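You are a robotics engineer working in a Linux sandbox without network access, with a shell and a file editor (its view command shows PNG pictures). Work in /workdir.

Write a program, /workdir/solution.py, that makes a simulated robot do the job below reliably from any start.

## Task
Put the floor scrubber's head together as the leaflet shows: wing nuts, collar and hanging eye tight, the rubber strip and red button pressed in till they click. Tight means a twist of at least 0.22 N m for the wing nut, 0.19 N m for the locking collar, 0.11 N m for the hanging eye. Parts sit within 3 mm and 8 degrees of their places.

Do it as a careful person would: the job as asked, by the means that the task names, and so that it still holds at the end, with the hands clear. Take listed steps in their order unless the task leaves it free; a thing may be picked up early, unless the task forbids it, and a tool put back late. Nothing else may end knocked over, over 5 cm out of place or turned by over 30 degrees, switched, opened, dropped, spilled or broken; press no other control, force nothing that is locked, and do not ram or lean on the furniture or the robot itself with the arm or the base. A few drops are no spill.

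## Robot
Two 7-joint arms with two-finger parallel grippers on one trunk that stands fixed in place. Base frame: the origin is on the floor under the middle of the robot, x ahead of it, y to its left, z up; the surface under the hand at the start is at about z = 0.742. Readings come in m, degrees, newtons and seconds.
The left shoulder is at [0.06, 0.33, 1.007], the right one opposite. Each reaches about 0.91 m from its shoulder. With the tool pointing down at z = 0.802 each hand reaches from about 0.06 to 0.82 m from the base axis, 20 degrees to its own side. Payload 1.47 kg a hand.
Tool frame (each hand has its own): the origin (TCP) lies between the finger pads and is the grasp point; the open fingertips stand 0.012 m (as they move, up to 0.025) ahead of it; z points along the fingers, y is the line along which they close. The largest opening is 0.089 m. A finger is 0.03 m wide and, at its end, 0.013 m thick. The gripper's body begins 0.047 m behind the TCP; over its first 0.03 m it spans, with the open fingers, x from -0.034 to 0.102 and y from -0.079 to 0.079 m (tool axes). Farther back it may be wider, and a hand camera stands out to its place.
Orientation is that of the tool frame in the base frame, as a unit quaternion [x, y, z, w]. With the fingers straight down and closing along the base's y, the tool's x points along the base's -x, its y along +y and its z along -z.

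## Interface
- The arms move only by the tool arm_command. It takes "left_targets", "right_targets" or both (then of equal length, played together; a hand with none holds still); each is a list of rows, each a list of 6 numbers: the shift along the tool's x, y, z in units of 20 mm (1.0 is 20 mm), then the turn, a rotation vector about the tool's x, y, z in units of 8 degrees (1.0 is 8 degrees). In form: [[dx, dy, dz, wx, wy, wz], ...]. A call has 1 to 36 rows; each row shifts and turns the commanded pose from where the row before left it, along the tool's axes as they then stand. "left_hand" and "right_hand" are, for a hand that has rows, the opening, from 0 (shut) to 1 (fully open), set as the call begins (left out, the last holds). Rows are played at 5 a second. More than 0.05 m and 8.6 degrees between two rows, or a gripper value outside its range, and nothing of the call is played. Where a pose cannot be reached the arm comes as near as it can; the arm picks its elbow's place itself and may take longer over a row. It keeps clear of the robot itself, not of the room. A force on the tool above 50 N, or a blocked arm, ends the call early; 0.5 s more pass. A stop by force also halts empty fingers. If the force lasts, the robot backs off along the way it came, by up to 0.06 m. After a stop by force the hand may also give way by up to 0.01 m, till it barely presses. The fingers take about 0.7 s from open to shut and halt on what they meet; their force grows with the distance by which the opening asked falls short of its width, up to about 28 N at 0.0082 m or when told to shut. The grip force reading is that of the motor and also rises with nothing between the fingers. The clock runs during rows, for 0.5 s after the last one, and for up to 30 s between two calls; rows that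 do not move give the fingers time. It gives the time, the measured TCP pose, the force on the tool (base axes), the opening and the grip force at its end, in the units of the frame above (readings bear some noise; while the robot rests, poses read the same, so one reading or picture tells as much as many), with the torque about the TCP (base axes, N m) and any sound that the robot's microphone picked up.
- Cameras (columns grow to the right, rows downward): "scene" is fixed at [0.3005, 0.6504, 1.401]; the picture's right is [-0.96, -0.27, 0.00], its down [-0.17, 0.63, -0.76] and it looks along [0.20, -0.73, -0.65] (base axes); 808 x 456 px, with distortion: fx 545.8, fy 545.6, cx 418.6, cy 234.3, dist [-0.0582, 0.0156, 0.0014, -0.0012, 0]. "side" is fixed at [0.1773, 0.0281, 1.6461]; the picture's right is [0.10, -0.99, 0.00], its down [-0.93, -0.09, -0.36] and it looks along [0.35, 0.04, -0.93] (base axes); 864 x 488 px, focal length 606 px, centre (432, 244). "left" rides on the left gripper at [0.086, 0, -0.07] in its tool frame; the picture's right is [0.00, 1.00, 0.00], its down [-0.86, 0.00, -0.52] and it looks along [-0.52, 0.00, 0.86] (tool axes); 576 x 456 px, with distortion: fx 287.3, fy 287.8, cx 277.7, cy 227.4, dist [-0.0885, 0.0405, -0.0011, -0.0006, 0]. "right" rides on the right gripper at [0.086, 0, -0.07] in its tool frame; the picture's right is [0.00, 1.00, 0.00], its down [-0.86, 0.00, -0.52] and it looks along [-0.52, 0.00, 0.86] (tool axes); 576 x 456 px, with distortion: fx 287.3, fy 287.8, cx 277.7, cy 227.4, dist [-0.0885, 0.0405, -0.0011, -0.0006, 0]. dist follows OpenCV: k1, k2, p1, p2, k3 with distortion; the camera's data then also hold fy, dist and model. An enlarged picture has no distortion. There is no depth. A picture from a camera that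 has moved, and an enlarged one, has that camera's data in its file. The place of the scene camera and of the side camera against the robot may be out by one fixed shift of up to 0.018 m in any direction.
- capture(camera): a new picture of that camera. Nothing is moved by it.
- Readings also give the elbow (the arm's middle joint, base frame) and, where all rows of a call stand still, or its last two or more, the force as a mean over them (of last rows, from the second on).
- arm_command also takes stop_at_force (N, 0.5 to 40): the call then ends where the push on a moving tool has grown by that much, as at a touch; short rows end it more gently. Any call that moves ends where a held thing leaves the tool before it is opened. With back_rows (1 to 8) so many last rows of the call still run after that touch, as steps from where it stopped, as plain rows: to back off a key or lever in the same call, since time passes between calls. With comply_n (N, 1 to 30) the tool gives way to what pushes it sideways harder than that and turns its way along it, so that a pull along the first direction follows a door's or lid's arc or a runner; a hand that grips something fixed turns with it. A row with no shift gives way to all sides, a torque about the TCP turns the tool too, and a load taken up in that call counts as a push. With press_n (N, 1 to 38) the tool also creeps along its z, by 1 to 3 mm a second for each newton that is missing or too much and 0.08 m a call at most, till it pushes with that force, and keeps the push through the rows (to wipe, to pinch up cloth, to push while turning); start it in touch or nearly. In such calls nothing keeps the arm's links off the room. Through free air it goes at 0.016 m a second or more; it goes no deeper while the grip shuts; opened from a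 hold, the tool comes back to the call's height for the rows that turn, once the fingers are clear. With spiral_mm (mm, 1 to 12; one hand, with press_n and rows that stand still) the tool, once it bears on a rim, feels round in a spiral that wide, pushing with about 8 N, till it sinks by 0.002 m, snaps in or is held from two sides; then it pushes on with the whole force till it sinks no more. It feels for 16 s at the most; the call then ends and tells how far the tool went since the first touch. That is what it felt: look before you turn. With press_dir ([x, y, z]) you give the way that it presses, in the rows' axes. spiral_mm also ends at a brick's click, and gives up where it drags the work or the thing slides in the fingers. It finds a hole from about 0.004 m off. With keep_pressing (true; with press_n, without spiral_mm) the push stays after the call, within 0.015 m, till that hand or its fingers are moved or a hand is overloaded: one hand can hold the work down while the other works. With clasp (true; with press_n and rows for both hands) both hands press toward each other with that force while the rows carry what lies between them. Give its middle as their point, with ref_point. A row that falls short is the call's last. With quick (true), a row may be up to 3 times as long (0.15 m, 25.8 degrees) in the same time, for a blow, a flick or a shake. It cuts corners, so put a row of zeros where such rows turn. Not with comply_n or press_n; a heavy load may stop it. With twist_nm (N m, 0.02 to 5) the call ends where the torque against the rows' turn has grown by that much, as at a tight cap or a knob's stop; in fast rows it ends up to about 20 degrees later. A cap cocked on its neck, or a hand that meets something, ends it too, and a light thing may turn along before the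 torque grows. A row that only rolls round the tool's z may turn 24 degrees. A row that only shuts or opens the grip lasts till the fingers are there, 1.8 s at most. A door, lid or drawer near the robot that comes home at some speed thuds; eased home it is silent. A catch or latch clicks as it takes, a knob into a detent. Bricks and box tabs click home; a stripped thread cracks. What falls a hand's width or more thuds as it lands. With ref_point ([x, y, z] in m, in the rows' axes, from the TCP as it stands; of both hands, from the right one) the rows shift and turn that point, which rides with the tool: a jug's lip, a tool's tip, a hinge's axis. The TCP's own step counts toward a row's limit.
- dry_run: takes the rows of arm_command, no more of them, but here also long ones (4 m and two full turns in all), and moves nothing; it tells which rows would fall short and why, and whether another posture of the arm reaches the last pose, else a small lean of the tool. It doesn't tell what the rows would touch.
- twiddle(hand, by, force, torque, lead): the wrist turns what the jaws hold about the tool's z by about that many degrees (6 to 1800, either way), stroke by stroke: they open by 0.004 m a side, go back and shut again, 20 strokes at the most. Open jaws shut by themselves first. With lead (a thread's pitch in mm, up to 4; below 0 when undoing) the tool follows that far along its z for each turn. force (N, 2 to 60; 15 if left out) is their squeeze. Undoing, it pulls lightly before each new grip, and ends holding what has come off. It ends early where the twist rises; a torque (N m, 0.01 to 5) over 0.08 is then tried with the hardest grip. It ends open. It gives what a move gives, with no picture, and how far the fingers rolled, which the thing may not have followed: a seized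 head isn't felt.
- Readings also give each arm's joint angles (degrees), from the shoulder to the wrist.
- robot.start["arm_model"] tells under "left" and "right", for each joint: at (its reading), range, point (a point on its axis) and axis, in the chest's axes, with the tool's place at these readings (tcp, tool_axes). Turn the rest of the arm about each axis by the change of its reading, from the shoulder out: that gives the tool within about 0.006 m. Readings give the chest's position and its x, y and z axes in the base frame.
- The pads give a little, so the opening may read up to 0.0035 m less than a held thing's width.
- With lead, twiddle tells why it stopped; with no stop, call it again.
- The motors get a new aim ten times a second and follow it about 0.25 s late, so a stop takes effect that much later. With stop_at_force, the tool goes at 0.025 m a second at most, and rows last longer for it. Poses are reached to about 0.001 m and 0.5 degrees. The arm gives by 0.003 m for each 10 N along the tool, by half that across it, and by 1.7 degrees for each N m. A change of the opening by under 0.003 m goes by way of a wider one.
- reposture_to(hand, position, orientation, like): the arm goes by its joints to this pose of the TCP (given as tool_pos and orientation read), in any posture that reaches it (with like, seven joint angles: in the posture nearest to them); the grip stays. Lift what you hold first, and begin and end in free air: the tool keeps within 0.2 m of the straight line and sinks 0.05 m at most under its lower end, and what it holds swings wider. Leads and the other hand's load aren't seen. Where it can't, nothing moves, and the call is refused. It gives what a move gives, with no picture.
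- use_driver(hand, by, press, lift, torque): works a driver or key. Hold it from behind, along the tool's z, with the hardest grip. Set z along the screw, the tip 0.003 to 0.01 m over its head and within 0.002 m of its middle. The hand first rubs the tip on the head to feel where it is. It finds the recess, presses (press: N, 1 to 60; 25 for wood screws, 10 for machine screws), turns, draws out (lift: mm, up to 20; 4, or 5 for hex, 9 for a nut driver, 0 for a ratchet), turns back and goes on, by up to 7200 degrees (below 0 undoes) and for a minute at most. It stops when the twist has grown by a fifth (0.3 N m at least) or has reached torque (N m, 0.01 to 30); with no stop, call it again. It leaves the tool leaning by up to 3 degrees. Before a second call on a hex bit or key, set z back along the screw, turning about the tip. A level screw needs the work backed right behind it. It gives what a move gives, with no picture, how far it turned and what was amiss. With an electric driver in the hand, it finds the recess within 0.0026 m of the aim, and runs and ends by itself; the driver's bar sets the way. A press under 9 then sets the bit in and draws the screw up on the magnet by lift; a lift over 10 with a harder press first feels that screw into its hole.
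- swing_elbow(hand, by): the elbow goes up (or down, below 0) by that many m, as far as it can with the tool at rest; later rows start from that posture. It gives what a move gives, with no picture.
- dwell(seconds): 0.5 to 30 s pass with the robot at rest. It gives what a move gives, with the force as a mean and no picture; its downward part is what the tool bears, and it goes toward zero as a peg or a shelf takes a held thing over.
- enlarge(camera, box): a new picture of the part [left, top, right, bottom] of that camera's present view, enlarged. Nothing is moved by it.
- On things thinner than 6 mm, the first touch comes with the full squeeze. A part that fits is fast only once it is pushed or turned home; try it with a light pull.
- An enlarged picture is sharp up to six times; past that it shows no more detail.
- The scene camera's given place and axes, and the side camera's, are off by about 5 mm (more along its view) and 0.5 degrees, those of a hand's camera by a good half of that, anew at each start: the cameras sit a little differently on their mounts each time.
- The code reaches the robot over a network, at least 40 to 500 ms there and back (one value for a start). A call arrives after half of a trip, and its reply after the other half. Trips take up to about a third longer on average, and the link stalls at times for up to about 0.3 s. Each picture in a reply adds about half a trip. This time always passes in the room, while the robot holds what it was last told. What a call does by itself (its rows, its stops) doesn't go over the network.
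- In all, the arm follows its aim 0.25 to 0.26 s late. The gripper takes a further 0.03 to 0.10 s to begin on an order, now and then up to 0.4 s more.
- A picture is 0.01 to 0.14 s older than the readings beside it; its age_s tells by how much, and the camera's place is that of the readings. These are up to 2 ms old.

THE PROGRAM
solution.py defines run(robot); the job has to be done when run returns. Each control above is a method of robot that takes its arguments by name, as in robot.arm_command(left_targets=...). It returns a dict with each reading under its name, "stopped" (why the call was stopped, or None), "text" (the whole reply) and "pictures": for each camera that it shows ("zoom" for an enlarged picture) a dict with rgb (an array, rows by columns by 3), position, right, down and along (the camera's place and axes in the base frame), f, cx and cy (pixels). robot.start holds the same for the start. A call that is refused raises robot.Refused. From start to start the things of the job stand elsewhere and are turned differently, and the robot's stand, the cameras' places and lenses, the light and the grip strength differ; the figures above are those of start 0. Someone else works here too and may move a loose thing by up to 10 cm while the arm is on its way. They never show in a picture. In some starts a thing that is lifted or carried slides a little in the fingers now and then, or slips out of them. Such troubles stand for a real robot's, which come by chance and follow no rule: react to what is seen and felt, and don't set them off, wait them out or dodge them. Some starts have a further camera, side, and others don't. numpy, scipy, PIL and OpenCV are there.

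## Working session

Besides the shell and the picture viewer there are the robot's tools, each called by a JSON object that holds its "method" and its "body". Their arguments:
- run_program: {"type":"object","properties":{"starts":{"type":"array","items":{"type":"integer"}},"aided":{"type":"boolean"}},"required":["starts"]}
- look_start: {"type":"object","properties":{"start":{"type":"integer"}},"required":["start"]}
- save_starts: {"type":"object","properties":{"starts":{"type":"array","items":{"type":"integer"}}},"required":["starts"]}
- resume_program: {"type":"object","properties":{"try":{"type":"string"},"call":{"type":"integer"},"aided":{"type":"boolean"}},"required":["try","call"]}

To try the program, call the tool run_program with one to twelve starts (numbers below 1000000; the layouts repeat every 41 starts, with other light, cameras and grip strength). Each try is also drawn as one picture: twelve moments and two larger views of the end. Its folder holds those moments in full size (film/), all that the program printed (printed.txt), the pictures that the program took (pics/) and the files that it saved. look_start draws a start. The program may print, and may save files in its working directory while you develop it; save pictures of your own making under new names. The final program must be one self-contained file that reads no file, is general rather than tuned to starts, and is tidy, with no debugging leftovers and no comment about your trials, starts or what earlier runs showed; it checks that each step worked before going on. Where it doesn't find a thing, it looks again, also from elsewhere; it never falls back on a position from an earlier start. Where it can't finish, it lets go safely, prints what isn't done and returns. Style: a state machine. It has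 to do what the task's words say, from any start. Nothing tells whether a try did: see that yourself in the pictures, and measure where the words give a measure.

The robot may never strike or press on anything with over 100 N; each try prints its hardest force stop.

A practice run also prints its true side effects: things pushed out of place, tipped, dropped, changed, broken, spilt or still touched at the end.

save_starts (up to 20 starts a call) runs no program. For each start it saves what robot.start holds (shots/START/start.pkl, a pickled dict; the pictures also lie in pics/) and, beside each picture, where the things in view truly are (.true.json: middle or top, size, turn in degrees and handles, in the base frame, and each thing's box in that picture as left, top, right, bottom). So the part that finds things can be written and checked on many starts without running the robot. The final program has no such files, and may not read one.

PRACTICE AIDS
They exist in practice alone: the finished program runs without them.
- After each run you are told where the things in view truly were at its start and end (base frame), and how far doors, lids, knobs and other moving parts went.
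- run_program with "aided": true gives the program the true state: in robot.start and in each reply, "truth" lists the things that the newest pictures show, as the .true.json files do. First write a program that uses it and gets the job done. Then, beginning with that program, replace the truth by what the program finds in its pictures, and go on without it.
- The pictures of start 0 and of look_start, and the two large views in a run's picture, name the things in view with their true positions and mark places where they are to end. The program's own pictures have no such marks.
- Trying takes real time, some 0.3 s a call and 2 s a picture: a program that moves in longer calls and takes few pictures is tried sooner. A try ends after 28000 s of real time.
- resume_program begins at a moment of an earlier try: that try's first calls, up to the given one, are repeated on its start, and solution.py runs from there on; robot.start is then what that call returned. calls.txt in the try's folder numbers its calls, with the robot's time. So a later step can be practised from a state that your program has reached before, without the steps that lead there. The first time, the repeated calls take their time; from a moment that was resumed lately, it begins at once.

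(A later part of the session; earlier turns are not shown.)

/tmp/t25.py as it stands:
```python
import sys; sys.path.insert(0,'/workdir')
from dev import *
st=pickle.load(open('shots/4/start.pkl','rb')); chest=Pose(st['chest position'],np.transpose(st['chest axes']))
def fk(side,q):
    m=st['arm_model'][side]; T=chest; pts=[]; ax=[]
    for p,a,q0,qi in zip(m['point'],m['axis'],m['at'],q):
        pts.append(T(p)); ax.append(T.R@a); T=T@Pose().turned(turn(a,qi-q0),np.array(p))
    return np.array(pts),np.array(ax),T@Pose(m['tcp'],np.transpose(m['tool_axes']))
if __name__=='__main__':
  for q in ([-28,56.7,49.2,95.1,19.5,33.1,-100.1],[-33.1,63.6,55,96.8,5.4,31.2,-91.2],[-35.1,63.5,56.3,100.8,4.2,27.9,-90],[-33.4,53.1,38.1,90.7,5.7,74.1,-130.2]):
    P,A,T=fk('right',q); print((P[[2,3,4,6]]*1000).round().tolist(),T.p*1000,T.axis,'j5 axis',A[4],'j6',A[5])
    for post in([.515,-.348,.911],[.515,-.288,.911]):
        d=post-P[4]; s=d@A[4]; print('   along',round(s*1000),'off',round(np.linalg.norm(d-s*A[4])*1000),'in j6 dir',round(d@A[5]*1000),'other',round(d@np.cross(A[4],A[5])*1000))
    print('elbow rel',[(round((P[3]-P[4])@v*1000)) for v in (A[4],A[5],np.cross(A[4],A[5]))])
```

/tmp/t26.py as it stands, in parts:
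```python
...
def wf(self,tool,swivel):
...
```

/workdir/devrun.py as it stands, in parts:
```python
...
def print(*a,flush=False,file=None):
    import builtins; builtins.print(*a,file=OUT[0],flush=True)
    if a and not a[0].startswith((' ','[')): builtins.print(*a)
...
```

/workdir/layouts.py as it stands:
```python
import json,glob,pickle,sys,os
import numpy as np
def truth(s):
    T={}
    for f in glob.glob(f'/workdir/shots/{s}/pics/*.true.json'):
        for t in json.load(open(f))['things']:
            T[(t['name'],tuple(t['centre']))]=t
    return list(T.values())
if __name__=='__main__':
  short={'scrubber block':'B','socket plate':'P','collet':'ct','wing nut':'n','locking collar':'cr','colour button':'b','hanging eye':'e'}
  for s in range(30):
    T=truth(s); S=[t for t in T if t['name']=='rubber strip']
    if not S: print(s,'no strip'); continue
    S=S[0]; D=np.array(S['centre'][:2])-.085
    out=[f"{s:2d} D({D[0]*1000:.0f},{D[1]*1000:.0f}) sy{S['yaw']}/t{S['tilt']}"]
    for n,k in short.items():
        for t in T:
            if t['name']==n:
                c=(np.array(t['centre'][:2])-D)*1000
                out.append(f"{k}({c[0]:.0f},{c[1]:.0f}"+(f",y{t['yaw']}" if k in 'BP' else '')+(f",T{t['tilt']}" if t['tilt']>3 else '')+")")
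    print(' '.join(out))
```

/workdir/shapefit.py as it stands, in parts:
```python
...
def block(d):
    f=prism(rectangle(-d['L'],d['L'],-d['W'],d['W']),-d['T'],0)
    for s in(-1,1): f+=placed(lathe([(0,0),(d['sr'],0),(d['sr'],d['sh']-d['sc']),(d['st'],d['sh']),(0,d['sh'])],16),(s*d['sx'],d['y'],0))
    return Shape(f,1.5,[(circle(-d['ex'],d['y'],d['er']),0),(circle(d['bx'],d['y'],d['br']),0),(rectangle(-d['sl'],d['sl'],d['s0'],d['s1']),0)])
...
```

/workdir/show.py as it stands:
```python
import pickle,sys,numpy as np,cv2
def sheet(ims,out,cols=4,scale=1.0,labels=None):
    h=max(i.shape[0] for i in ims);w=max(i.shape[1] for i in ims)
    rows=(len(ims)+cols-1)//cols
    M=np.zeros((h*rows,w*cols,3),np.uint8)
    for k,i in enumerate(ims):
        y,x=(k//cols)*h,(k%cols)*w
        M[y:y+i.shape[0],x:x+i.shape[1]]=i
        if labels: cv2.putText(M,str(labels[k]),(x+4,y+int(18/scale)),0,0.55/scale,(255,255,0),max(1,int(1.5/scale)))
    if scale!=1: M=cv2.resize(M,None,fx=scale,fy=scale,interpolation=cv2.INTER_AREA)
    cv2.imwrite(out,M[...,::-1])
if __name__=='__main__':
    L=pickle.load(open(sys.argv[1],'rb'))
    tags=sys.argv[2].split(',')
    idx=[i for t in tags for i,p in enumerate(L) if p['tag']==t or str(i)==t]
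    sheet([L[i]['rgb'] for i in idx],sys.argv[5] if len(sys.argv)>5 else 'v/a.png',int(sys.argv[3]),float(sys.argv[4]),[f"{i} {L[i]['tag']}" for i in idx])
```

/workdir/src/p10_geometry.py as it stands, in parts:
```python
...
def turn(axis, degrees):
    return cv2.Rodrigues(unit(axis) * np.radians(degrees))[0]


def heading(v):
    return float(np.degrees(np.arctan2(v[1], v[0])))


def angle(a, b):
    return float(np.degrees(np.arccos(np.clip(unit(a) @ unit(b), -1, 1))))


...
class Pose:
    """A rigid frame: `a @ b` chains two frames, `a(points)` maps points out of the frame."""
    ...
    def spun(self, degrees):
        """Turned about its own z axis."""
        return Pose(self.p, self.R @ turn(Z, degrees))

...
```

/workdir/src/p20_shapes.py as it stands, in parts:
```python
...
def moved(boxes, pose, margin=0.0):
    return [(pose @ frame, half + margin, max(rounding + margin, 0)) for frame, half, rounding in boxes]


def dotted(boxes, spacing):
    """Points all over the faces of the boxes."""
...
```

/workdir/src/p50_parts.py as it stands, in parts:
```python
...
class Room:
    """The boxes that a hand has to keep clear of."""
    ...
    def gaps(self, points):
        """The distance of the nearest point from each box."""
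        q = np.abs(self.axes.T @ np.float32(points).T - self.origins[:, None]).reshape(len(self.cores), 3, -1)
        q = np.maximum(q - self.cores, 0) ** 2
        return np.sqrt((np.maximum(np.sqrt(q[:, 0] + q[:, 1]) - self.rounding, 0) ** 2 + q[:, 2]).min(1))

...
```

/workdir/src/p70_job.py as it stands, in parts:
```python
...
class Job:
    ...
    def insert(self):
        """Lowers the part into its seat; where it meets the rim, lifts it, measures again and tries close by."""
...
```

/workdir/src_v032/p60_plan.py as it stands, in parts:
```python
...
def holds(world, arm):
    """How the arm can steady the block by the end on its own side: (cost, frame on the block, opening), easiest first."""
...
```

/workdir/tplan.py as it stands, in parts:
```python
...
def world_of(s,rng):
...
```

```bash
cd /workdir && sed -n 300,540p src/p70*.py; cat src/p55*.py
```

```text
            self.sight_block(arm, hold.p)
        return State.LOOK

    def pick(self):
        """Takes a last look from just above the part, comes down on it feeling its way, grips and lifts."""
        part, (_, arm, grasp, start, goal) = self.part, self.way
        self.travel(arm, lifted(picking_frame(arm, part.lying, grasp, start), HOVER), grasp.opening)
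        views, others = arm.look_over(part.shape, part.lying, 0.02), self.world.solids(part)
        part.lying = fit(part.shape, part.lying, views + self.views, (0.7, 0.7, 0.5, 0, 0, 2), FINE, others)
        shown = np.any([view.sees(part.lying(part.shape.skin), others) for view in views], axis=0).mean()
        if shown > 0.4 and merit(part.kind, part.lying, views, others) < 0.13:
            raise self.doubt('it has been moved')
        tool = picking_frame(arm, part.lying, grasp, start)
        spare = tool(hand_dots(round(grasp.width, 3)))[:, 2].min() - part.lying(part.shape.corners)[:, 2].min()
        flat = angle(part.lying.axis, Z) > 45 and spare < 2 * MM
        if not arm.feel(lifted(tool, 5 * MM), 3, 4 * MM):
            arm.feel(lifted(tool, -spare - 1 * MM) if flat else tool, 2.5)
        if arm.pose.gap(tool)[0] > 3.5 * MM:
            raise Setback('the fingers met something on the way down')
        if abs(arm.grip(0) - grasp.width) > min(3.5 * MM, 0.6 * grasp.width):
            raise self.doubt('the fingers did not close on it as expected')
        held = arm.pose.inv @ part.lying.spun(start[0])
        point = held(grasp.point)
        held = held.turned(swing(held.R @ grasp.tool.R[:, 1], Y), point).shifted(-point[1] * Y)
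        arm.load, self.origin, part.lying = Load(part.shape, held, arm.width), arm.pose @ held, None
        arm.clicked = False
        arm.go(lifted(tool, HOVER), step=0.007, rest=2)
        self.sight_load(arm)
        return State.SET_DOWN if goal.side is None else State.CARRY

    def put_down(self, arm, pose):
        """Sets the held part down at a pose on the bench."""
        tool = pose @ arm.load.pose.inv
        self.travel(arm, lifted(tool, HOVER))
        if not arm.feel(lifted(tool, 5 * MM), 3, 4 * MM):
            arm.feel(lifted(tool, -6 * MM), 2)
        self.part.lying = arm.pose @ arm.load.pose
        self.let_go(arm)

    def set_down(self):
        self.put_down(self.way.arm, self.way.goal.pose)
        return State.LOOK

    def carry(self):
        """Brings the part over its seat, and measures both there."""
        world, part, arm = self.world, self.part, self.way.arm
        over = Pose((part.entry + 0.016) * Z)
        if not self.sees_from_above(arm, self.holding(arm, over)):
            self.visit(world.seat(part)([part.entry * Z]), arms=[arm], distance=0.09)
            self.sight_seat(arm)
            self.sight_load(arm)
        self.travel(arm, self.holding(arm, over))
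        self.sight_seat(arm)
        self.sight_load(arm)
        if arm.strain(self.holding(arm, Pose()), slack=0.008) == np.inf:
            raise Setback('it has turned too far in the fingers')
        return State.INSERT_STRIP if part.shape is STRIP else State.INSERT

    def release_in_seat(self, arm):
        part, height = self.part, self.held_pose(arm).p[2]
        part.seated = Pose(part.seat.p + min(height, part.rest) * Z, self.way.goal.pose.R)
        part.clicked = part.fast = part.engaged = arm.clicked and bool(part.pressed_at)
        self.let_go(arm)
        return State.CHECK

    def insert(self):
        """Lowers the part into its seat; where it meets the rim, lifts it, measures again and tries close by."""
        part, arm = self.part, self.way.arm
        for hop in range(MOST_HOPS):
            aside = 0.4 * MM * np.sqrt(max(hop - 1, 0)) * turn(Z, 137.5 * hop)[0]
            arm.go(self.holding(arm, Pose(aside + (part.entry + 2.5 * MM) * Z)), step=0.008)
            bottom = self.holding(arm, Pose(aside + (part.rest - 0.7 * MM) * Z))
            arm.feel(bottom, 2)
            if part.enough < self.held_pose(arm).p[2] < part.entry - 1 * MM:
                arm.feel(bottom, 5)
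            if self.held_pose(arm).p[2] < part.enough:
                return self.release_in_seat(arm)
            arm.go(self.holding(arm, Pose((part.entry + 5 * MM) * Z)), step=0.005, rest=2)
            if hop % 3 == 0:
                self.sight_seat(arm)
            self.sight_load(arm)
        arm.go(self.holding(arm, Pose((part.entry + 0.016) * Z)))
        raise Setback('it does not go in')

    def insert_strip(self):
        """Sets one corner into the slot, squares the strip up in it, slides it to the end and lowers the rest."""
        part, arm, side = self.part, self.way.arm, self.way.goal.side

        def at(along, aside, height, pitch=STRIP_PITCH, roll=STRIP_ROLL):
            return self.holding(arm, strip_by_corner(side, along, aside, height, pitch, roll))

        for _ in range(4):
            arm.go(at(4, -1.4, 12), step=0.006)
            if arm.feel(at(4, -1.4, -8), 2):
                error = self.held_pose(arm)((-0.1, side * 2.9 * MM, 0))[2] - STRIP_TOUCH * MM
                arm.load = arm.load._replace(pose=arm.pose.inv @ (arm.pose @ arm.load.pose).shifted(-error * Z))
            arm.move(at(4, 1.4, STRIP_TOUCH - 0.7), at(4, 0.6, -3.5, roll=0), step=1 * MM, twist=2.5)
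            arm.move(at(-2.5, 0.3, -3.5, roll=0), step=2 * MM)
            arm.move(at(-2.5, 0.2, -3.5, 0, 0), twist=0.7)
            arm.feel(at(-2.5, 0.2, -16, 0, 0), 7)
            if arm.clicked or self.held_pose(arm).p[2] < part.enough:
                return self.release_in_seat(arm)
            arm.go(lifted(arm.pose, 0.022), step=0.005, rest=2)
            self.sight_seat(arm)
            self.sight_load(arm)
        raise Setback('it does not go in')

    # ---- making it fast

    def check(self):
        """Looks from two sides at how the part sits, and tells from that what is left to do."""
        world, part, views = self.world, self.part, []
        for _ in range(2):
            arm = self.visit((world.block @ part.seated)(part.shape.skin[part.shape.skin[:, 2] > 0.012]), part, views)
            views += self.sight_block(arm, part.seated(part.shape.centre))[:3 if part.shape.radius > 0.05 else 1]
        quality, seated = find_seated(world, part, views)
        height = seated.p[2]
        if quality < 0.2 or np.linalg.norm((seated.p - part.seat.p)[:2]) > 2.5 * MM or angle(seated.axis, Z) > 7 \
                or height > part.enough + 1 * MM:
            if not part.engaged:
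                part.lying, part.seated = world.block @ seated, None
            raise Setback('it does not sit in its seat', lost=part.engaged)
        part.seated = Pose(seated.p, turn(Z, heading(seated.R[:, 0])))
        if not part.fast and (part.thread or part.pressed_at):
            return State.SCREW if part.thread else State.PRESS
        if height > part.home + (3.5 if part.clicked else 1.8) * MM:
            part.fast = False
            if not part.engaged:
                part.lying, part.seated = world.block @ seated, None
            raise Setback('it is not fully home')
        part.seated.p[2], part.done = part.home, True
        return State.CHOOSE

    def screw(self):
        """Turns the part down by half turns, while the other hand steadies the block, until the twist is there."""
        world, part, thread = self.world, self.part, self.part.thread
        ways = screwings(world, part)
        if not ways:
            raise Setback('the hands have no room to turn it', lost=True)
        _, worker, holder, hold, opening, axis, last = ways[min(self.setbacks // 2, len(ways) - 1)]
        self.steady(holder, hold, opening)
        height = part.seated.p[2]

        def at(spin):
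            return turning_frame(worker, part, world.seat(part)(height * Z), spin, axis)

        wings = heading((world.block @ part.seated).R[:, 0]) - heading(at(0).R[:, 0])
        spin = last + 180 - (0 if part.kind.round else (last - wings) % 180)
        self.travel(worker, lifted(at(spin), HOVER), thread.opening * MM)
        self.sight_block(worker, part.seated.p)
        if worker.feel(at(spin), 4, 4 * MM):
            raise Setback('the fingers met something on the way down')
        part.engaged, turns, twists = True, 0.0, []
        while not part.fast:
            if turns > (part.rest - part.home) / (thread.pitch * MM) + 3:
                raise Setback('it does not get tight')
            if abs(worker.grip(0) - thread.width * MM) > 0.5 * thread.width * MM:
                raise Setback('the fingers did not close on it as expected')
            part.fast = self.stroke(worker, last, height - part.home < 0.7 * thread.pitch * MM, twists)
            now = worker.spin(worker.pose)
            turns += (spin - now) / 360
            height, spin = max(height - thread.pitch * MM * (spin - now) / 360, part.home), now
            part.seated = Pose(part.seat.p + height * Z, turn(Z, heading(world.block.R.T @ worker.pose.R[:, 0])))
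            if not part.fast and spin < last + 4:
                worker.turn_back(lifted(at(spin), BACKSTROKE_LIFT), at(spin + 180), thread.opening * MM)
                spin += 180
        self.let_go(worker)
        self.cross(worker, worker.drawn_in(lifted(worker.pose, 0.03)))
        self.let_go(holder)
        return State.CHECK

    def stroke(self, arm, last, near_home, twists):
        """Turns the gripped part as far as the spin `last`, in small steps once it is snug; tells whether it is tight.

        `twists` are those measured since it became snug.
        """
        thread = self.part.thread
        if not twists and not arm.roll(arm.spin(arm.pose) - last, thread.pitch * MM, 8 if near_home else 20, twist_nm=0.12):
            if arm.twist(1) < 0.12:
                return False
        while True:
            twists.append(arm.twist(3))
            if twists[-1] > thread.twist or (len(twists) >= 8 and np.mean(twists[-8:]) > 0.87 * thread.twist):
                return True
            if len(twists) >= 6 and max(twists[-6:]) < 0.07:
                twists.clear()
                return False
            if arm.spin(arm.pose) < last + 4:
                return False
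            arm.roll(2.5 if max(twists[-4:]) > 0.6 * thread.twist else 5, 0, 5)

    def press(self):
        """Presses on the part with shut fingers, harder each time, until it clicks."""
        world, part = self.world, self.part
        for force, point in itertools.product((10, 25), part.pressed_at):
            ways = pressings(world, part, point)
            if not ways:
                raise Setback('no hand has room to press it', lost=True)
            _, arm, tool = ways[0]
            self.travel(arm, lifted(tool, 0.02), 0.0)
            arm.clicked, part.engaged = False, True
            arm.go(lifted(tool, 4 * MM), step=0.008)
            arm.feel(lifted(tool, part.home - part.seated.p[2] - 0.4 * MM * force - 2 * MM), force)
            arm.go(lifted(tool, 0.02), step=0.012)
            if arm.clicked:
                part.clicked = True
                break
        part.fast = True
        return State.CHECK

    # ---- when things go wrong, and the end

    def recover(self):
        """Puts back what is held and frees the hands; then looks for whatever has been lost sight of."""
        for arm in sorted(self.arms, key=lambda arm: arm is self.holder):
            if arm.load:
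                arm.move(arm.drawn_in(lifted(arm.pose, 0.02)), step=0.007)
                self.put_down(arm, self.origin)
            self.let_go(arm)
        return State.SURVEY if self.lost or not self.calibrated else State.CHOOSE

    def finish(self):
        """Leaves the hands empty and clear, and tells what is not done."""
        for arm in sorted(self.arms, key=lambda arm: arm is self.holder):
            if arm.load:
                arm.move(arm.pose.shifted((BOARD_LEVEL - arm.pose.p[2]) * Z), step=3 * MM, stop_at_force=3)
            self.let_go(arm)
        for arm in self.arms:
            try:
                self.park(arm)
            except Setback:
                arm.move(arm.drawn_in(lifted(arm.pose, 0.1)))
        missing = [part.name for part in self.world.parts if not part.done]
        print('Not done: ' + ', '.join(missing) if missing else 'The scrubber head is put together.')


def run(robot):
    Job(robot).run()


# ---------------------------------------------------------------- telling where things are from the views

def best(found):
    return max(found, key=lambda pair: pair[0])


def best_fit(kind, starts, views, leeway, others=()):
    """Of the fits from these first guesses the one that the views bear out best, as (merit, pose).

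    A poor fit may have caught on an edge beside the right one, and is tried again from a little way off.
    """
    def rated(start, spreads):
        pose = fit(kind.shape, start, views, leeway, spreads, others)
        return merit(kind, pose, views, others), pose

    quality, pose = best(rated(start, COARSE + FINE) for start in starts)
    sideways = [Pose(y * MM * Y).spun(yaw) for y in (-2, 0, 2) for yaw in (-1, 0, 1)]
    for steps in ([Pose(x * MM * X) for x in (-3, -1.5, 1.5, 3)], sideways):
        if quality < 0.5:
            retried = best(rated(pose @ step, FINE[1:]) for step in steps)
            quality, pose = retried if retried[0] > quality + 0.05 else (quality, pose)
    return quality, pose


def levelled(pose, level):
    return Pose([*pose.p[:2], level], turn(Z, heading(pose.R[:, 0])))


def find_level(kind, guess, views, reach, degrees, others=(), spot=(0, 0, 0)):
    """A thing that stays level and is within some reach and turn of a guess, as (merit, pose).

    The fit may tip and sink a little. It is then set level again so that a spot on it stays on its line of sight.
    """
    middle = guess(kind.shape.centre)
    starts = search(kind, kind.around(guess, degrees), views, middle - reach, middle + reach, others, 2)
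    quality, pose = best_fit(kind, [guess] + starts, views, LEVEL, others)
    level, sight = levelled(pose, guess.p[2]), pose(spot) - views[0].camera.p
    miss = pose(spot) - level(spot)
    return quality, level.shifted(miss - sight * miss[2] / sight[2])


def settle(kind, start, views, others):
    """A loose part, fitted in all ways and then laid exactly as it can rest, if it is that nearly; as (merit, pose)."""
    shape = kind.shape
    pose = fit(shape, start, views, UPRIGHT, (1.5, 1.0), others)
    pose = fit(shape, pose, views, FREE, (1.5,) + FINE, others)
    tilt = angle(pose.axis, Z)
    up = min((turn(X, side * way)[2] for way, _ in kind.ways for side in (1, -1)), key=lambda v: angle(v, pose.R[2]))
    if kind.round and 20 < tilt < 160:
        up = unit(pose.R[2] * [1, 1, 0])
        way = np.radians(min((way for way, _ in kind.ways), key=lambda way: abs(way - tilt)))
        up = up * np.sin(way) + Z * np.cos(way)
    found = [pose]
    if angle(up, pose.R[2]) < 9:
        rested = pose.turned(swing(pose.R @ up, Z), pose(shape.centre))
        found.insert(0, fit(shape, rested, views, UPRIGHT, FINE[1:], others))
    merits = [merit(kind, pose, views, others) for pose in found]
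    k = int(merits[-1] > 1.08 * merits[0])
    return merits[k], found[k]


def tipped_over(kind, pose, views, others, trust=1.0):
    """The best fit from a pose tipped to all sides, as (merit, pose)."""
    starts = [pose.turned(turn(pose.R @ turn(Z, yaw)[0], 18), pose(kind.shape.centre)) for yaw in range(0, 360, 60)]
    quality, pose = best(settle(kind, start, views, others) for start in starts)
    return trust * quality, pose


def find_part(kind, guess, views, others):
    """A loose part at or near a guess, however it lies, as (merit, pose)."""
    middle, foot = guess(kind.shape.centre), guess(kind.shape.corners)[:, 2].min()
    levels = [foot] if foot > BOARD_LEVEL + 0.02 else [TABLE_LEVEL, BOARD_LEVEL]
    stances = [stance for level in levels for stance in kind.stances(level)]
    starts = [guess] + search(kind, stances, views, middle - 0.02, middle + 0.02, others, 4)
    quality, pose = best(settle(kind, start, views, others) for start in starts)
    if kind is EYE_KIND and angle(pose.axis, Z) > 45:
        turned = [pose.turned(turn(Z, yaw), pose(EYE_RING * MM)) for yaw in range(10, 360, 10)]
        turned.sort(key=lambda start: -agreement(EYE, start, views, others, 1 * MM) * colouring(kind, start, views, others))
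        quality, pose = best([(quality, pose)] + [settle(kind, start, views, others) for start in turned[:3]])
    if kind is STRIP_KIND and angle(pose.axis, Z) < 2 and abs(pose.p[2] - BOARD_LEVEL) < 3 * MM:
        return quality, fit(STRIP, levelled(pose, BOARD_LEVEL), views, (1, 1, 0, 0, 0, 0.5), FINE[1:], others)
    return (quality, pose) if quality > 0.55 else best([(quality, pose), tipped_over(kind, pose, views, others)])


def candidates(world, kind, views, on_block):
    """Where parts of a kind may lie, on the bench or also on the block, as (merit, pose) pairs."""
    others = [(BLOCK, world.block)] + world.assembly()
    if kind is STRIP_KIND:
        in_clips = find_level(kind, world.board @ CLIPS, views, 0.012, 2, others)
        if in_clips[0] > 0.12:
            return [in_clips]
    starts = search(kind, kind.stances(BOARD_LEVEL), views, world.board((-0.12, -0.36, 0)),
                    world.board((0.105, 0.385, 0)), others, 14)
    starts += [part.lying for part in world.parts if part.kind is kind and part.lying]
    if on_block:
        corners = world.block(BLOCK.corners)
        starts += search(kind, kind.stances(BLOCK_LEVEL + 2 * MM), views, corners.min(0), corners.max(0), (), 6)
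    found = []
    for start in starts:
        showing = [view for view in views if view.sees(start(kind.shape.skin), others).mean() > 0.3]
        if showing:
            found.append(settle(kind, start, showing, others))
    return found


def doubts(doubted, kind, pose):
    """How often a thing of this kind was sought in vain at that pose."""
    return sum(k is kind and np.linalg.norm(pose(kind.shape.centre) - place) < 0.018 for k, place in doubted)


def sort_out(world, views, doubted, dropped=None):
    """Gives each part that is still loose its likeliest place; two things cannot be in the same place."""
    wanted = [part for part in world.parts if not part.seated]
    found = []
    for kind in dict.fromkeys(part.kind for part in wanted):
        for quality, pose in candidates(world, kind, views, kind is dropped):
            if quality > 0.1:
                found.append((quality * 0.6 ** doubts(doubted, kind, pose), kind, pose))
    for part in wanted:
        part.lying = None
    for _, kind, pose in sorted(found, key=lambda item: -item[0]):
        vacant = [part for part in wanted if part.kind is kind and not part.lying]
        taken = Room(world.boxes()[len(GROUND):])
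        if vacant and np.mean([taken.gaps([point]).min() == 0 for point in pose(kind.shape.skin)]) < 0.3:
            vacant[0].lying = pose
    nuts = [part for part in wanted if part.kind is NUT_KIND and part.lying]
    for part, pose in zip(nuts, sorted((part.lying for part in nuts), key=lambda pose: world.block.inv(pose.p)[0])):
        part.lying = pose


def find_in_hand(kind, pose, pinched, views, others):
    """A held part at or near a pose, as (merit, pose); `pinched` is the tool's frame moved to the point between the pads.

    The part may have slid along the pads (x, z), swung towards one of them (about x), pitched between them (about y)
    or spun (about z). The camera looks along the strip, and so cannot tell how low that hangs.
    """
    shape = kind.shape
    spin = {PLATE: 8, NUT: 5}.get(shape, 1.5)
    across, _, along = pose.axis @ pinched.R
    frame = pinched @ Pose(R=turn(Y, np.degrees(np.arctan2(across, along))))

    def rated(step, leeway, spreads=FINE):
        start = frame @ Pose().nudged(np.r_[np.multiply(step[:3], MM), np.radians(step[3:])]) @ frame.inv @ pose
        found = fit(shape, start, views, leeway, spreads, others, frame)
        return agreement(shape, found, views, others), found

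    if shape is STRIP:
        return rated(STILL, (1, 0.3, 0, 0.5, 0, spin))
    snug = rated(STILL, (0.3, 0.3, 0.3, 2, 3, spin))
    shifted = [rated((0, 0, 0, swung, 0, 0), (0.5, 0.3, 0.5, 3, 4, spin)) for swung in (-14, -9, -4.5, 4.5, 9, 14)]
    if best([snug] + shifted)[0] < 0.5 or np.linalg.norm(snug[1](pose.inv(frame.p)) - frame.p) > 0.7 * MM:
        steps = [(x, 0, z, 0, 0, 0) for x in (-3, 0, 3) for z in (-7, -3, 0, 3)]
        steps += [(0, 0, 0, 0, y, 0) for y in (-24, -12, -5, 5, 12, 24)] + [(0, 0, 0, 0, 0, z * spin) for z in (-2, 2)]
        shifted += [rated(step, (1.5, 0.4, 2, 2, 8, spin), (2.0,) + FINE[:-1]) for step in steps]
    if best([snug] + shifted)[0] < 0.35:
        steps = [(0, 0, z, x, y, 0) for z in (-6, 0, 6) for x in (-12, 0, 12) for y in (-15, 0, 15)]
        shifted += [rated(step, (3, 1, 3, 8, 8, spin), (2.0,) + FINE[:-1]) for step in steps]
    return best(shifted) if best(shifted)[0] > max(snug[0] + 0.025, 0.3) else snug


def find_seated(world, part, views):
    """A part in its seat, as (merit, pose on the block)."""
    heights = np.linspace(part.home, part.enough, int((part.enough - part.home) / (4 * MM)) + 2)
    yaws = (0,) if part.kind.round or part.seatings is HALF_TURNS else range(0, 180, 20)
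    guesses = [world.block @ Pose(part.seat.p + height * Z, part.seated.R).spun(yaw) for height in heights for yaw in yaws]
    others, spin = world.solids(part), 15 if len(yaws) > 1 else 1
    rough = [fit(part.shape, guess, views, (0.3, 0.3, 3, 0, 0, spin), (2.0, 1.0), others) for guess in guesses]
    pose = max(rough, key=lambda pose: agreement(part.shape, pose, views, others, 0.4 * MM))
    pose = fit(part.shape, pose, views, (0.7, 0.7, 2, 2, 2, spin), FINE, others)
    quality = merit(part.kind, pose, views, others)
    if quality < 0.4 and not part.engaged and part.shape is not STRIP:
        quality, pose = best([(quality, pose), tipped_over(part.kind, pose, views, others, 0.8)])
    return quality, world.block.inv @ pose
```

```bash
cd /workdir && cat tplan.py dev.py devrun.py q.py; ls shots | sort -n | tr '\n' ' '
```

```text
from dev import *
from layouts import truth
KN={'socket plate':PLATE_KIND,'collet':COLLET_KIND,'wing nut':NUT_KIND,'locking collar':COLLAR_KIND,'rubber strip':STRIP_KIND,'colour button':BUTTON_KIND,'hanging eye':EYE_KIND}
def world_of(s,rng):
    st=pickle.load(open(f'shots/{s}/start.pkl','rb')); T=truth(s)
    W=World([Arm(None,x,st) for x in('left','right')])
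    S=[t for t in T if t['name']=='rubber strip'][0]; W.board=Pose([S['centre'][0]-.085,S['centre'][1]-.085,.744])
    b=[t for t in T if t['name']=='scrubber block'][0]; W.block=Pose([*b['centre'][:2],.796],turn(Z,b['yaw']))
    T=sorted(T,key=lambda t:W.block.inv(t['centre'])[0])
    for t in T:
        if t['name'] in KN:
            k=KN[t['name']]; p=[p for p in W.parts if p.kind is k and not p.lying][0]
            if t['tilt']>45:
                way=min((w for w,_ in k.ways),key=lambda w:abs(w-t['tilt']))
                p.lying=resting(k.shape,turn(Z,rng.uniform(0,360))@turn(X,way),.744 if t['foot_top_z'][0]>.735 else .744).shifted([*t['centre'][:2],0])
            else:
                R=turn(Z,t['yaw'])@turn(Y,t['tilt']); p.lying=Pose(np.array(t['centre'])-R@k.shape.centre,R)
                if t['tilt']<3: p.lying.p[2]=t['foot_top_z'][0]
    return W
def gstr(c,part,W):
    g=c.grasp; q=g.tool.inv(g.point)
    return f"{c.arm.side[0]}{c.cost:.0f}"+(f"/l{angle(g.tool.axis,-Z)*np.sign(g.tool.R[2,0]):.0f}" if angle(g.tool.axis,-Z)>1 else '')+(f"/u{q[0]*1000:.0f}" if abs(q[0])>1e-4 else '')+('/tilt' if c.start[1] else '')
def plan_all(W,rng):
    out=[]; t0=time.time()
    for p in W.parts:
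        t1=time.time()
        c=next(carries_to_seat(W,p),None); o=p.name.split()[-1][:3]+(':T ' if angle(p.lying.axis,Z)>45 else ':')
        if not c or c.cost>12:
            b,cost=elbow_room(W,p)
            if cost<(c.cost if c else np.inf)-4: W.block=b; o+='shift(%s) '%(c and round(c.cost)); c=next(carries_to_seat(W,p),None)
        if not c:
            d=next(detours(W,p),None)
            if d:
                o+='via '+gstr(d,p,W)+'->t%.0f '%angle(d.goal.pose.axis,Z); p.lying=d.goal.pose; c=next(carries_to_seat(W,p),None)
        o+=gstr(c,p,W)+('/w%.0f'%(c.grasp.width*1000) if c.grasp.width<.005 else '') if c else 'NONE'
        p.lying=None; p.seated=p.seat.spun(0 if p.shape in(PLATE,STRIP) else rng.uniform(0,180))@Pose(p.home*Z)
        if p.thread:
            S=screwings(W,p); o+=(f"[{S[0].worker.side[0]}{S[0].cost:.0f}"+(f"/l{angle(S[0].axis,-Z):.0f}" if angle(S[0].axis,-Z)>1 else '')+"]" if S[0].cost>4 else '') if S else '[NONE]'
        if time.time()-t1>8: o+='(%.0fs)'%(time.time()-t1)
        if len(o)>6: out.append(o)
    return ' '.join(out)
if __name__=='__main__':
  rng=np.random.default_rng(int(sys.argv[2]) if len(sys.argv)>2 else 0)
  for s in map(int,sys.argv[1].split(',')):
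    if os.path.exists(f'v/sorted{s}.pkl'):
        from tsort import sorted_world
        W=sorted_world(s)
        if s==9: W.parts[5].lying.p+=[.0,-.002,.009]
        if s==29: W.parts[2].lying.p[2]-=.0005
    else: W=world_of(s,rng)
    print(s,plan_all(W,rng),flush=True)
"""dev helper: execs all src parts into this namespace"""
import glob,pickle,sys,os,time
for _f in sorted(glob.glob('/workdir/src/p*.py')): exec(compile(open(_f).read(),_f,'exec'))
from show import sheet
np.set_printoptions(precision=2,suppress=True,linewidth=170)
def draw(view,items,others=()):
    im=view.rgb.copy()
    for k,(shape,pose) in enumerate(items):
        px=view.contour(shape,pose,others)[1]
        for a in px: cv2.circle(im,tuple(int(x) for x in np.round(a*16)),16,[(0,255,255),(255,0,255),(0,255,0),(255,255,0)][k%4],-1,cv2.LINE_AA,4)
    return im
_c,_s=np.cos(np.radians(31.17)),np.sin(np.radians(31.17))
NOM=Pose([0.086,0,-0.07],np.array([[0,1,0],[-_c,0,-_s],[-_s,0,_c]]).T)
def mountx(x): return NOM@Pose(np.array(x[3:])*MM,Rotation.from_rotvec(np.array(x[:3])*MM).as_matrix())
def pstr(p): return f"{p.p*1000} yaw {heading(p.R[:,0]):.1f} tilt {angle(p.axis,Z):.1f}"
def unpack(l):
    raw=l['raw'] if l['raw'].ndim==3 else cv2.imdecode(l['raw'],1)
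    v=View(dict(rgb=raw,f=l['f'],cx=l['centre'][0]+.5,cy=l['centre'][1]+.5),Pose(*l['tool']),Pose(*l['mount']),l.get('wood',np.array([.14,.19])))
    if 'width' in l: v.blind=[(FINGER,v.tool@f) for f in fingers(l['width'])]
    v.side=l.get('side'); v.tag=l['tag']
    return v
def survey(s):
    L,T=pickle.load(open(sorted(glob.glob(f'/workdir/runs/*_start{s}/survey.pkl'))[-1],'rb'))
    return [unpack(l) for l in L],T
def ortho(v,z=.744,x0=.38,x1=.86,y0=-.42,y1=.56,px=0.001):
    ys,xs=np.meshgrid(np.arange(y1,y0,-px),np.arange(x1,x0,-px))
    P=np.stack([xs,ys,np.full_like(xs,z)],-1); return cv2.remap(v.rgb,v.project(P).astype(np.float32),None,cv2.INTER_LINEAR)
"""development wrapper: logs states, fits and forces"""
import sys,os,time,traceback
import dev
from dev import *
LOG=[]; NS=vars(dev)
def pack(v): return dict(raw=cv2.imencode('.jpg',v.rgb,[1,93])[1],f=v.f,centre=v.centre,tool=(v.tool.p,v.tool.R),mount=(v.mount.p,v.mount.R),wood=v.wood[1:],blind=[(p.p,p.R) for _,p in v.blind])
SH={id(NS[n]):n for n in('BLOCK','PLATE','NUT','COLLET','COLLAR','EYE','BUTTON','STRIP','BOARD','GAUGE')}
CUR={}
def note(tag,shape,pose,views,others,guess=None,**k):
    LOG.append(dict(tag=tag,t=CUR['job'].arms[0].readings['t'],shape=SH[id(shape)],pose=(pose.p,pose.R),guess=guess and (guess.p,guess.R),views=[pack(v) for v in views if v.size[0]<700],others=[(SH[id(s)],p.p,p.R) for s,p in others],**k))
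    return len(LOG)-1
def rel(a,b):
    d=a.inv@b; return f"d{d.p*1000} r{Rotation.from_matrix(d.R).as_rotvec(degrees=True)}"
def terr(name,pose,shape):
    T=[t for t in CUR['job'].arms[0].readings.get('truth',[]) if t['name']==name.replace('red','colour')]
    if not T: return ''
    t=min(T,key=lambda t:np.linalg.norm(pose(shape.centre)-t['centre'])); return f"err{(pose(shape.centre)-t['centre'])*1000} tt{t['tilt']}"
def hook(name,after):
    f=NS[name]
    if hasattr(f,'hooked'): return
    def g(*a,**k):
        r=f(*a,**k); after(r,*a,**k); return r
    g.hooked=1; NS[name]=g
OUT=[sys.stdout]
def print(*a,flush=False,file=None):
    import builtins; builtins.print(*a,file=OUT[0],flush=True)
    if a and not a[0].startswith((' ','[')): builtins.print(*a)
NS['print']=print
def P(*a): print('     ',*a,flush=True)
hook('find_part',lambda r,kind,guess,views,others:P('part #%d'%note('part',kind.shape,r[1],views,others,guess),'q%.2f'%r[0],pstr(r[1]),terr(kind.name,r[1],kind.shape)))
hook('find_level',lambda r,kind,guess,views,reach,deg,others=(),spot=0:P(SH[id(kind.shape)],'#%d'%note('level',kind.shape,r[1],views,others,guess),'q%.2f'%r[0],'moved',(guess.inv@r[1]).p[:2]*1000,'%.2f'%heading((guess.inv@r[1]).R[:,0])))
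hook('find_in_hand',lambda r,kind,pose,pinched,views,others:P('hand #%d'%note('hand',kind.shape,r[1],views,others,pose,pinched=(pinched.p,pinched.R)),'q%.2f'%r[0],rel(pinched,r[1]@pose.inv@pinched),terr(kind.name,r[1],kind.shape)))
hook('find_seated',lambda r,world,part,views:P('seated #%d'%note('seated',part.shape,world.block@r[1],views,world.solids(part)),'q%.2f'%r[0],pstr(part.seat.inv@r[1]),terr(part.name,world.block@r[1],part.shape)))
hook('calibrate',lambda r,shape,start,guesses,views:P('mount',rel(NOM,r[1]),[round(agreement(shape,r[0],[v]),2) for v in views],note('cal',shape,r[0],views,[])))
hook('sort_out',lambda r,world,*a:[P(p.name,pstr(p.lying),terr(p.name,p.lying,p.shape)) if p.lying else P(p.name,'NOT FOUND') for p in world.parts if not p.seated])
_feel,_twist,_grip,_call,_follow=Arm.feel,Arm.twist,Arm.grip,Arm.call,Arm.can_follow
def feel(s,goal,force,step=MM):
    r=_feel(s,goal,force,step); j=CUR['job']
    P('feel',force,'TOUCH' if r else 'free','off',(s.pose.p-goal.p)*1000,'F',s.read('ft_force'),('held '+pstr(j.held_pose(s))) if s.load and j.way.goal.side is not None else ''); return r
def twist(s,n):
    r=_twist(s,n)
    if n>1: P('twist %.3f spin %.0f w %.1f'%(r,s.spin(s.pose),s.width*1000),'F',s.read('ft_force'))
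    return r
def call(s,control,**k):
    j0=s.read('joint angles'); t0=time.time(); r=_call(s,control,**k); CUR['calls']+=1; CUR['sim']=CUR.get('sim',0)+time.time()-t0
    if control in('reposture_to','swing_elbow'): P(control,s.side,j0[:3],s.read('joint angles')[:3])
    x=[l for l in r['text'].split('\n') if 'heard' in l or 'reach' in l]
    if x or (r.get('stopped') and 'as much as' not in r['stopped']): P('!!',s.side,control,(r.get('stopped') or '')[:150],[l[:200] for l in x])
    return r
def follow(s,*g):
    r=_follow(s,*g); CUR['calls']+=1
    if not r:
        fr=s.route(*g); rows=[row for a,b in zip((s.aim,*fr),fr) for row in rows_between(a,b,1.0,90)]
        P('dry run failed',s.side,len(rows),s.robot.dry_run(**{f'{s.side}_targets':rows})['text'][:400].replace('\n',' '))
    return r
def grip(s,o):
    r=_grip(s,o)
    if o==0 and CUR['state']!='screw': P('grip w %.1f'%(r*1000),'ff',s.read('finger_force'))
    elif o==0: CUR['ws'].append(round(r*1000,1))
    return r
Arm.feel,Arm.twist,Arm.call,Arm.can_follow,Arm.grip=feel,twist,call,follow,grip
def wrap_state(name):
    f=getattr(Job,name)
    def g(self):
        CUR['state']=name; CUR['ws']=[]
        print(f"[{self.arms[0].readings['t']:.0f}s real {time.time()-CUR['t0']:.0f} sim {CUR.get('sim',0):.0f} c{CUR['calls']}] {name.upper()} {self.part.name}",flush=True)
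        if name=='pick':
            w=self.way; g_=w.grasp; T=picking_frame(w.arm,self.part.lying,g_,w.start)
            P(w.arm.side,'cost %.1f'%w.cost,'w%.1f'%(g_.width*1000),'point in tool',g_.tool.inv(g_.point)*1000,'lean %.0f'%(angle(g_.tool.axis,-Z)*np.sign(g_.tool.R[2,0])),'picklean %.0f spin %.0f'%(angle(T.axis,-Z),w.arm.spin(T)),w.start,'side',w.goal.side)
        try: return f(self)
        except Setback:
            for a in self.arms: P(a.side,'j',a.read('joint angles'),'p',a.pose.p*1000,'aimgap %.1f'%(a.pose.gap(a.aim)[0]*1000),'F',a.read('ft_force'))
            raise
        finally:
            if CUR['ws']: P('widths',CUR['ws'])
    setattr(Job,name,g)
for s in State: wrap_state(s.value)
def devrun(robot,only=None,setup=None):
    OUT[0]=open('dev.txt','w'); LOG.clear(); j=Job(robot); CUR.update(job=j,t0=time.time(),calls=0)
    P({k:v for k,v in os.environ.items() if 'THREAD' in k},cv2.getNumThreads())
    if only is not None:
        for i,p in enumerate(j.world.parts): p.done=i not in only
    if setup: setup(j)
    try: j.run()
    except Exception: print(traceback.format_exc())
    import resource; P('peak MB',resource.getrusage(0).ru_maxrss//1024,'cpu %.0f'%time.process_time())
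    pickle.dump(LOG,open('log.pkl','wb'))
"""q.py RUN [starts]: digest of a dev run"""
import sys,glob,re
import numpy as np
for d in sorted(glob.glob(f'/workdir/runs/{sys.argv[1]}_start*'),key=lambda d:int(d.split('start')[1])):
    if sys.argv[2:] and d.split('start')[1] not in sys.argv[2:]: continue
    L=open((glob.glob(d+'/dev.txt')+[d+'/printed.txt'])[0]).read().split('\n'); print('==',d.split('/')[-1]); st=''; hops=0; tw=[]; shown=False; dry=0
    def out(l):
        global shown
        if not shown: print(st); shown=True
        print('   ',re.sub(r' +',' ',l.strip())[:170])
    for l in L:
        if l.startswith('['):
            if hops>2: out(f'{hops} touches')
            if tw: out(f'twists {len(tw)}: {tw[-4:]}')
            if dry: out(f'{dry} dry runs failed')
            st=re.sub(r'\[\d+s real (\d+) sim (\d+) ',r'[\1s ',l); hops=dry=0; tw=[]; shown=False
            if re.search('RECOVER|MAKE_ROOM|SET_DOWN|FINISH',l): print(st if 'FINISH' not in l else l); shown=True
            continue
        if not l.startswith(' '):
            if l.strip(): out('>>> '+l)
            continue
        q=re.search(r' q(\d\.\d+)',l); e=re.search(r'err\[(.*?)\]',l)
        if 'INSERT' in st and 'feel 2 TOUCH' in l: hops+=1
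        if 'twist ' in l and 'spin' in l: tw.append(float(l.split()[1]))
        elif 'dry run' in l: dry+=1
        elif '!!' in l and 'torque grew' not in l: out(l if 'snap' not in l else 'snap')
        elif 'NOT FOUND' in l or ' j [' in l or 'swing_elbow' in l: out(l)
        elif 'cost' in l and float(re.search(r'cost (\S+)',l)[1])>8: out(l)
        elif q and float(q[1])<(.33 if 'CALIB' not in st else .15): out(l)
        elif e and np.abs(np.array(e[1].split(),float)).max()>(1.6 if 'SORT' not in st else 4): out(l)
        elif 'hand #' in l and (np.abs(np.array(re.search(r'd\[(.*?)\]',l)[1].split(),float)).max()>.8 or np.abs(np.array(re.search(r' r\[(.*?)\]',l)[1].split(),float)).max()>2.5): out(l)
        elif 'BLOCK' in l and 'CALIB' not in st and np.abs(np.array(re.search(r'\[(.*?)\]',l)[1].split(),float)).max()>3: out(l)
0 1 2 3 4 5 6 7 8 9 10 11 12 13 14 15 16 17 18 19 20 21 22 23 24 25 26 27 28 29 
```

View /workdir/start0/pics/000_side.png

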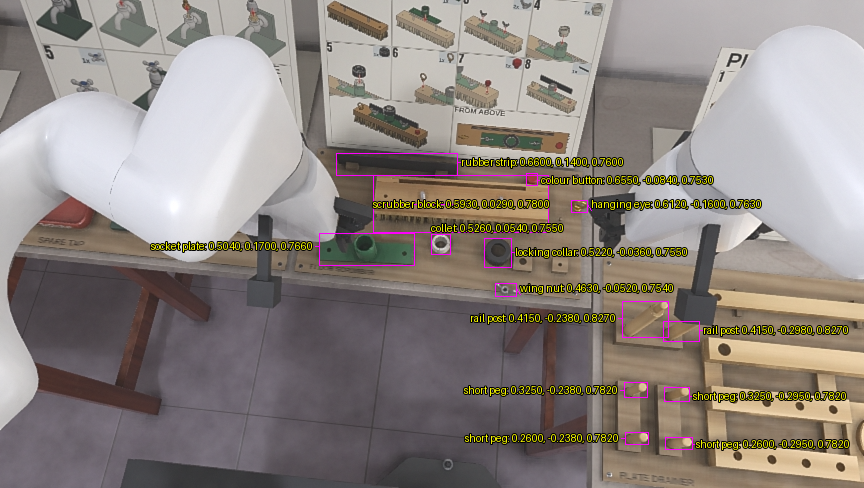

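View /workdir/start0/pics/000_scene.png

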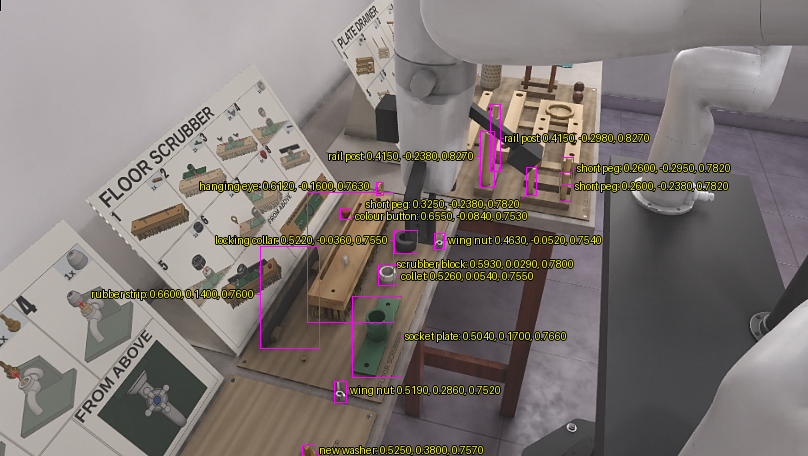

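```bash
cd /workdir && cat > /tmp/t27.py <<'E'
import sys; sys.path.insert(0,'/workdir'); sys.path.insert(0,'/tmp')
from tplan import *
from t26 import wf
H=dotted([box(-45,45,-108,45,-190,45,0)],15*MM)
H2=H*[1,-1,1]
rng=np.random.default_rng(0)
for s in range(30):
    W=world_of(s,rng); tall=Room(moved(OTHER_JOBS+LEAFLETS,W.board)); o=f'{s:2d} blk {(W.board.inv(W.block.p)*1000).round()[:2]} yaw {heading(W.block.R[:,0]):.0f} '
    for a in W.arms:
        hs=holds(W,a)
        if not hs: o+=' none'; continue
        c,hold,op=hs[0]; T=W.block@hold
        o+=f' | {a.side[0]} c{c:.0f} l{angle(T.axis,-Z):.0f} '+' '.join('%3.0f'%(tall.gaps(wf(a,T,sw)(H)).min()*1000) for sw in (0,25,50))
        if a.side=='left': o+=' m '+' '.join('%3.0f'%(tall.gaps(wf(a,T,sw)(H2)).min()*1000) for sw in (0,25,50))
        else:
            for lean in (40,30,20):
                T2=W.block@Pose(hold.p,(Pose().spun(0 if a.sign*W.block.R[1,0]>0 else 180).R)@turn(Y,lean)@DOWNWARD)
                o+=f' l{lean}: '+' '.join('%3.0f'%(tall.gaps(wf(a,T2,sw)(H)).min()*1000) for sw in (0,25,50))
    print(o)
E
python /tmp/t27.py; grep -n "right j\|left j" runs/03[0-5]*/dev.txt | head -0; python /tmp/t26.py | head -40
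```

```text
 0 blk [ 18. -26.] yaw -88  | l c1 l50  98  97  74 m  72  61  16 | r c1 l50  19  23  28 l40:  36  43  52 l30:  56  74  79 l20:  84 104  89
 1 blk [16. 28.] yaw -84  | l c2 l50  54  48  36 m  40  27   0 | r c1 l50  24  19  35 l40:  42  43  58 l30:  64  75  84 l20:  91 109 106
 2 blk [19. -8.] yaw -91  | l c1 l50  78  77  60 m  41  32   0 | r c1 l50  14   1  35 l40:  25  26  53 l30:  45  65  77 l20:  76  99  94
 3 blk [15. -2.] yaw -84  | l c1 l50  81  81  58 m  64  54   2 | r c1 l50  34  18  36 l40:  47  40  54 l30:  63  68  78 l20:  85 100 104
 4 blk [ 9. 29.] yaw 86  | l c1 l50  48  42  37 m   0   0   0 | r c1 l50   0   0   0 l40:   5  13  17 l30:  29  43  53 l20:  62  79  84
 5 blk [ 8. -4.] yaw -88  | l c5 l50  93  92  72 m  65  54  11 | r c1 l50  17   7  33 l40:  27  26  55 l30:  45  59  80 l20:  70  97  99
 6 blk [18.  0.] yaw -90  | l c1 l50  74  70  58 m  41  31   1 | r c1 l50  18   4  33 l40:  30  37  57 l30:  54  77  77 l20:  86 104  87
 7 blk [26. -1.] yaw -90  | l c1 l50  73  71  56 m  36  27   0 | r c1 l50  20   8  40 l40:  32  36  60 l30:  54  74  77 l20:  85 107  88
 8 blk [ 6. 26.] yaw -93  | l c1 l50  57  46  40 m  14   0   0 | r c1 l50   0   0  12 l40:   5  11  40 l30:  32  56  64 l20:  70  92  90
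 9 blk [15. 28.] yaw -84  | l c2 l50  59  52  39 m  50  36   0 | r c1 l50  29  25  47 l40:  45  52  54 l30:  67  87  76 l20:  96 116  96
10 blk [18. 32.] yaw -90  | l c1 l50  49  43  33 m  12   3   0 | r c1 l50  15  14  25 l40:  28  34  55 l30:  49  68  83 l20:  79 105 106
11 blk [31. -5.] yaw -89  | l c2 l50  68  66  53 m  23  13   0 | r c1 l50  19   0  17 l40:  36  27  37 l30:  55  56  63 l20:  80  89  90
12 blk [10. -6.] yaw -91  | l c2 l50  67  62  56 m  23  16   0 | r c1 l50   0   1  19 l40:  14  22  40 l30:  41  55  65 l20:  75  89  87
13 blk [24. -2.] yaw -86  | l c1 l50  73  69  62 m  42  33  14 | r c1 l50   5  25  40 l40:  28  44  56 l30:  56  69  74 l20:  86  96  92
14 blk [24. 11.] yaw -89  | l c1 l50  66  61  51 m  33  23   0 | r c1 l50  20  13  39 l40:  36  45  56 l30:  61  85  73 l20:  94 110  86
15 blk [15. 29.] yaw -86  | l c1 l50  56  48  39 m  35  20   0 | r c1 l50  17  10  36 l40:  34  38  60 l30:  59  73  85 l20:  88 108 106
16 blk [ 0. 25.] yaw -92  | l c1 l50  50  43  38 m   3   0   0 | r c1 l50   0   0   0 l40:   7  14  18 l30:  28  43  52 l20:  60  77  84
17 blk [31. -3.] yaw -91  | l c3 l50  77  73  65 m  27  19   4 | r c1 l50  13  13  35 l40:  28  41  61 l30:  55  75  79 l20:  90 106  88
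18 blk [ 14. -17.] yaw -91  | l c1 l50  88  84  73 m  55  45  18 | r c1 l50   6   8  17 l40:  17  39  48 l30:  44  73  68 l20:  83  95  84
19 blk [21. 12.] yaw -88  | l c1 l50  62  62  43 m  35  24   0 | r c1 l50  21  20  30 l40:  36  38  54 l30:  55  67  84 l20:  79 103 105
20 blk [21. 13.] yaw -89  | l c1 l50  60  53  48 m  17   7   0 | r c1 l50   4   6  26 l40:  24  30  46 l30:  52  62  69 l20:  84  93  92
21 blk [22. 29.] yaw -90  | l c1 l50  52  43  38 m   8   0   0 | r c1 l50   9   0  18 l40:  27  24  42 l30:  52  59  67 l20:  82  92  90
22 blk [14. 12.] yaw -90  | l c1 l50  60  57  46 m  23  15   0 | r c1 l50   4   4  18 l40:  20  22  43 l30:  43  56  73 l20:  72  94  97
23 blk [14. 10.] yaw -85  | l c5 l50  64  62  47 m  47  36   0 | r c1 l50  27  14  36 l40:  41  38  57 l30:  60  69  82 l20:  85 104 102
24 blk [1. 1.] yaw -83  | l c1 l50  90  88  72 m  83  72  34 | r c1 l50  22  22  45 l40:  41  42  63 l30:  63  72  83 l20:  87 105  99
25 blk [18.  0.] yaw -90  | l c1 l50  71  67  58 m  33  25   2 | r c1 l50  11   9  35 l40:  28  35  56 l30:  52  70  78 l20:  86 101  95
26 blk [24. 35.] yaw -85  | l c1 l50  54  46  36 m  37  23   0 | r c1 l50  29  27  43 l40:  46  54  52 l30:  70  91  76 l20: 100 116  97
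27 blk [ 18. -35.] yaw -91  | l c1 l50 101  95  69 m  64  46   6 | r c1 l50  19   2  30 l40:  32  20  48 l30:  44  49  72 l20:  64  86  94
28 blk [30. 10.] yaw -87  | l c1 l50  70  62  54 m  42  28   4 | r c1 l50  23  36  35 l40:  43  66  42 l30:  72  78  61 l20: 108  99  76
29 blk [18. 44.] yaw -94  | l c1 l50  44  35  28 m   0   0   0 | r c1 l50   5   0   1 l40:  23  14  35 l30:  41  52  69 l20:  72  93  97
right lean 46 to 117 swivel 30 j3 38 j5 6 j6 74 err 2 mm hinge 2 along 2
left lean 15 to 1 swivel -8 j3 -14 j5 14 j6 33 err 2 mm hinge 2 along 179
left lean 30 to -0 swivel 1 j3 2 j5 -4 j6 6 err 2 mm hinge 1 along 180
left lean 15 to -1 swivel 9 j3 17 j5 -12 j6 47 err 2 mm hinge 1 along 179
right lean 50 to 62 swivel 39 j3 49 j5 20 j6 33 err 9 mm hinge 6 along 3
right lean 50 to 64 swivel 48 j3 55 j5 5 j6 31 err 8 mm hinge 5 along 3
right lean 50 to 62 swivel 49 j3 56 j5 4 j6 28 err 9 mm hinge 6 along 3
right lean 50 to 75 swivel 20 j3 31 j5 42 j6 48 err 10 mm hinge 6 along 5
right lean 16 to -9 swivel -0 j3 -0 j5 -14 j6 8 err 8 mm hinge 5 along 1
left lean 50 to -82 swivel 20 j3 27 j5 36 j6 58 err 7 mm hinge 5 along 176
right lean 16 to -93 swivel 4 j3 8 j5 -28 j6 45 err 6 mm hinge 4 along 3
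left lean 57 to -114 swivel -169 j3 11 j5 34 j6 114 err 19 mm hinge 16 along 156
right lean 47 to -109 swivel 11 j3 16 j5 -47 j6 84 err 7 mm hinge 4 along 4
right lean 45 to -115 swivel 1 j3 2 j5 -34 j6 82 err 5 mm hinge 3 along 3
right lean 18 to 44 swivel 6 j3 16 j5 13 j6 33 err 4 mm hinge 3 along 1
left lean 38 to -92 swivel -11 j3 -18 j5 49 j6 75 err 6 mm hinge 4 along 176
```

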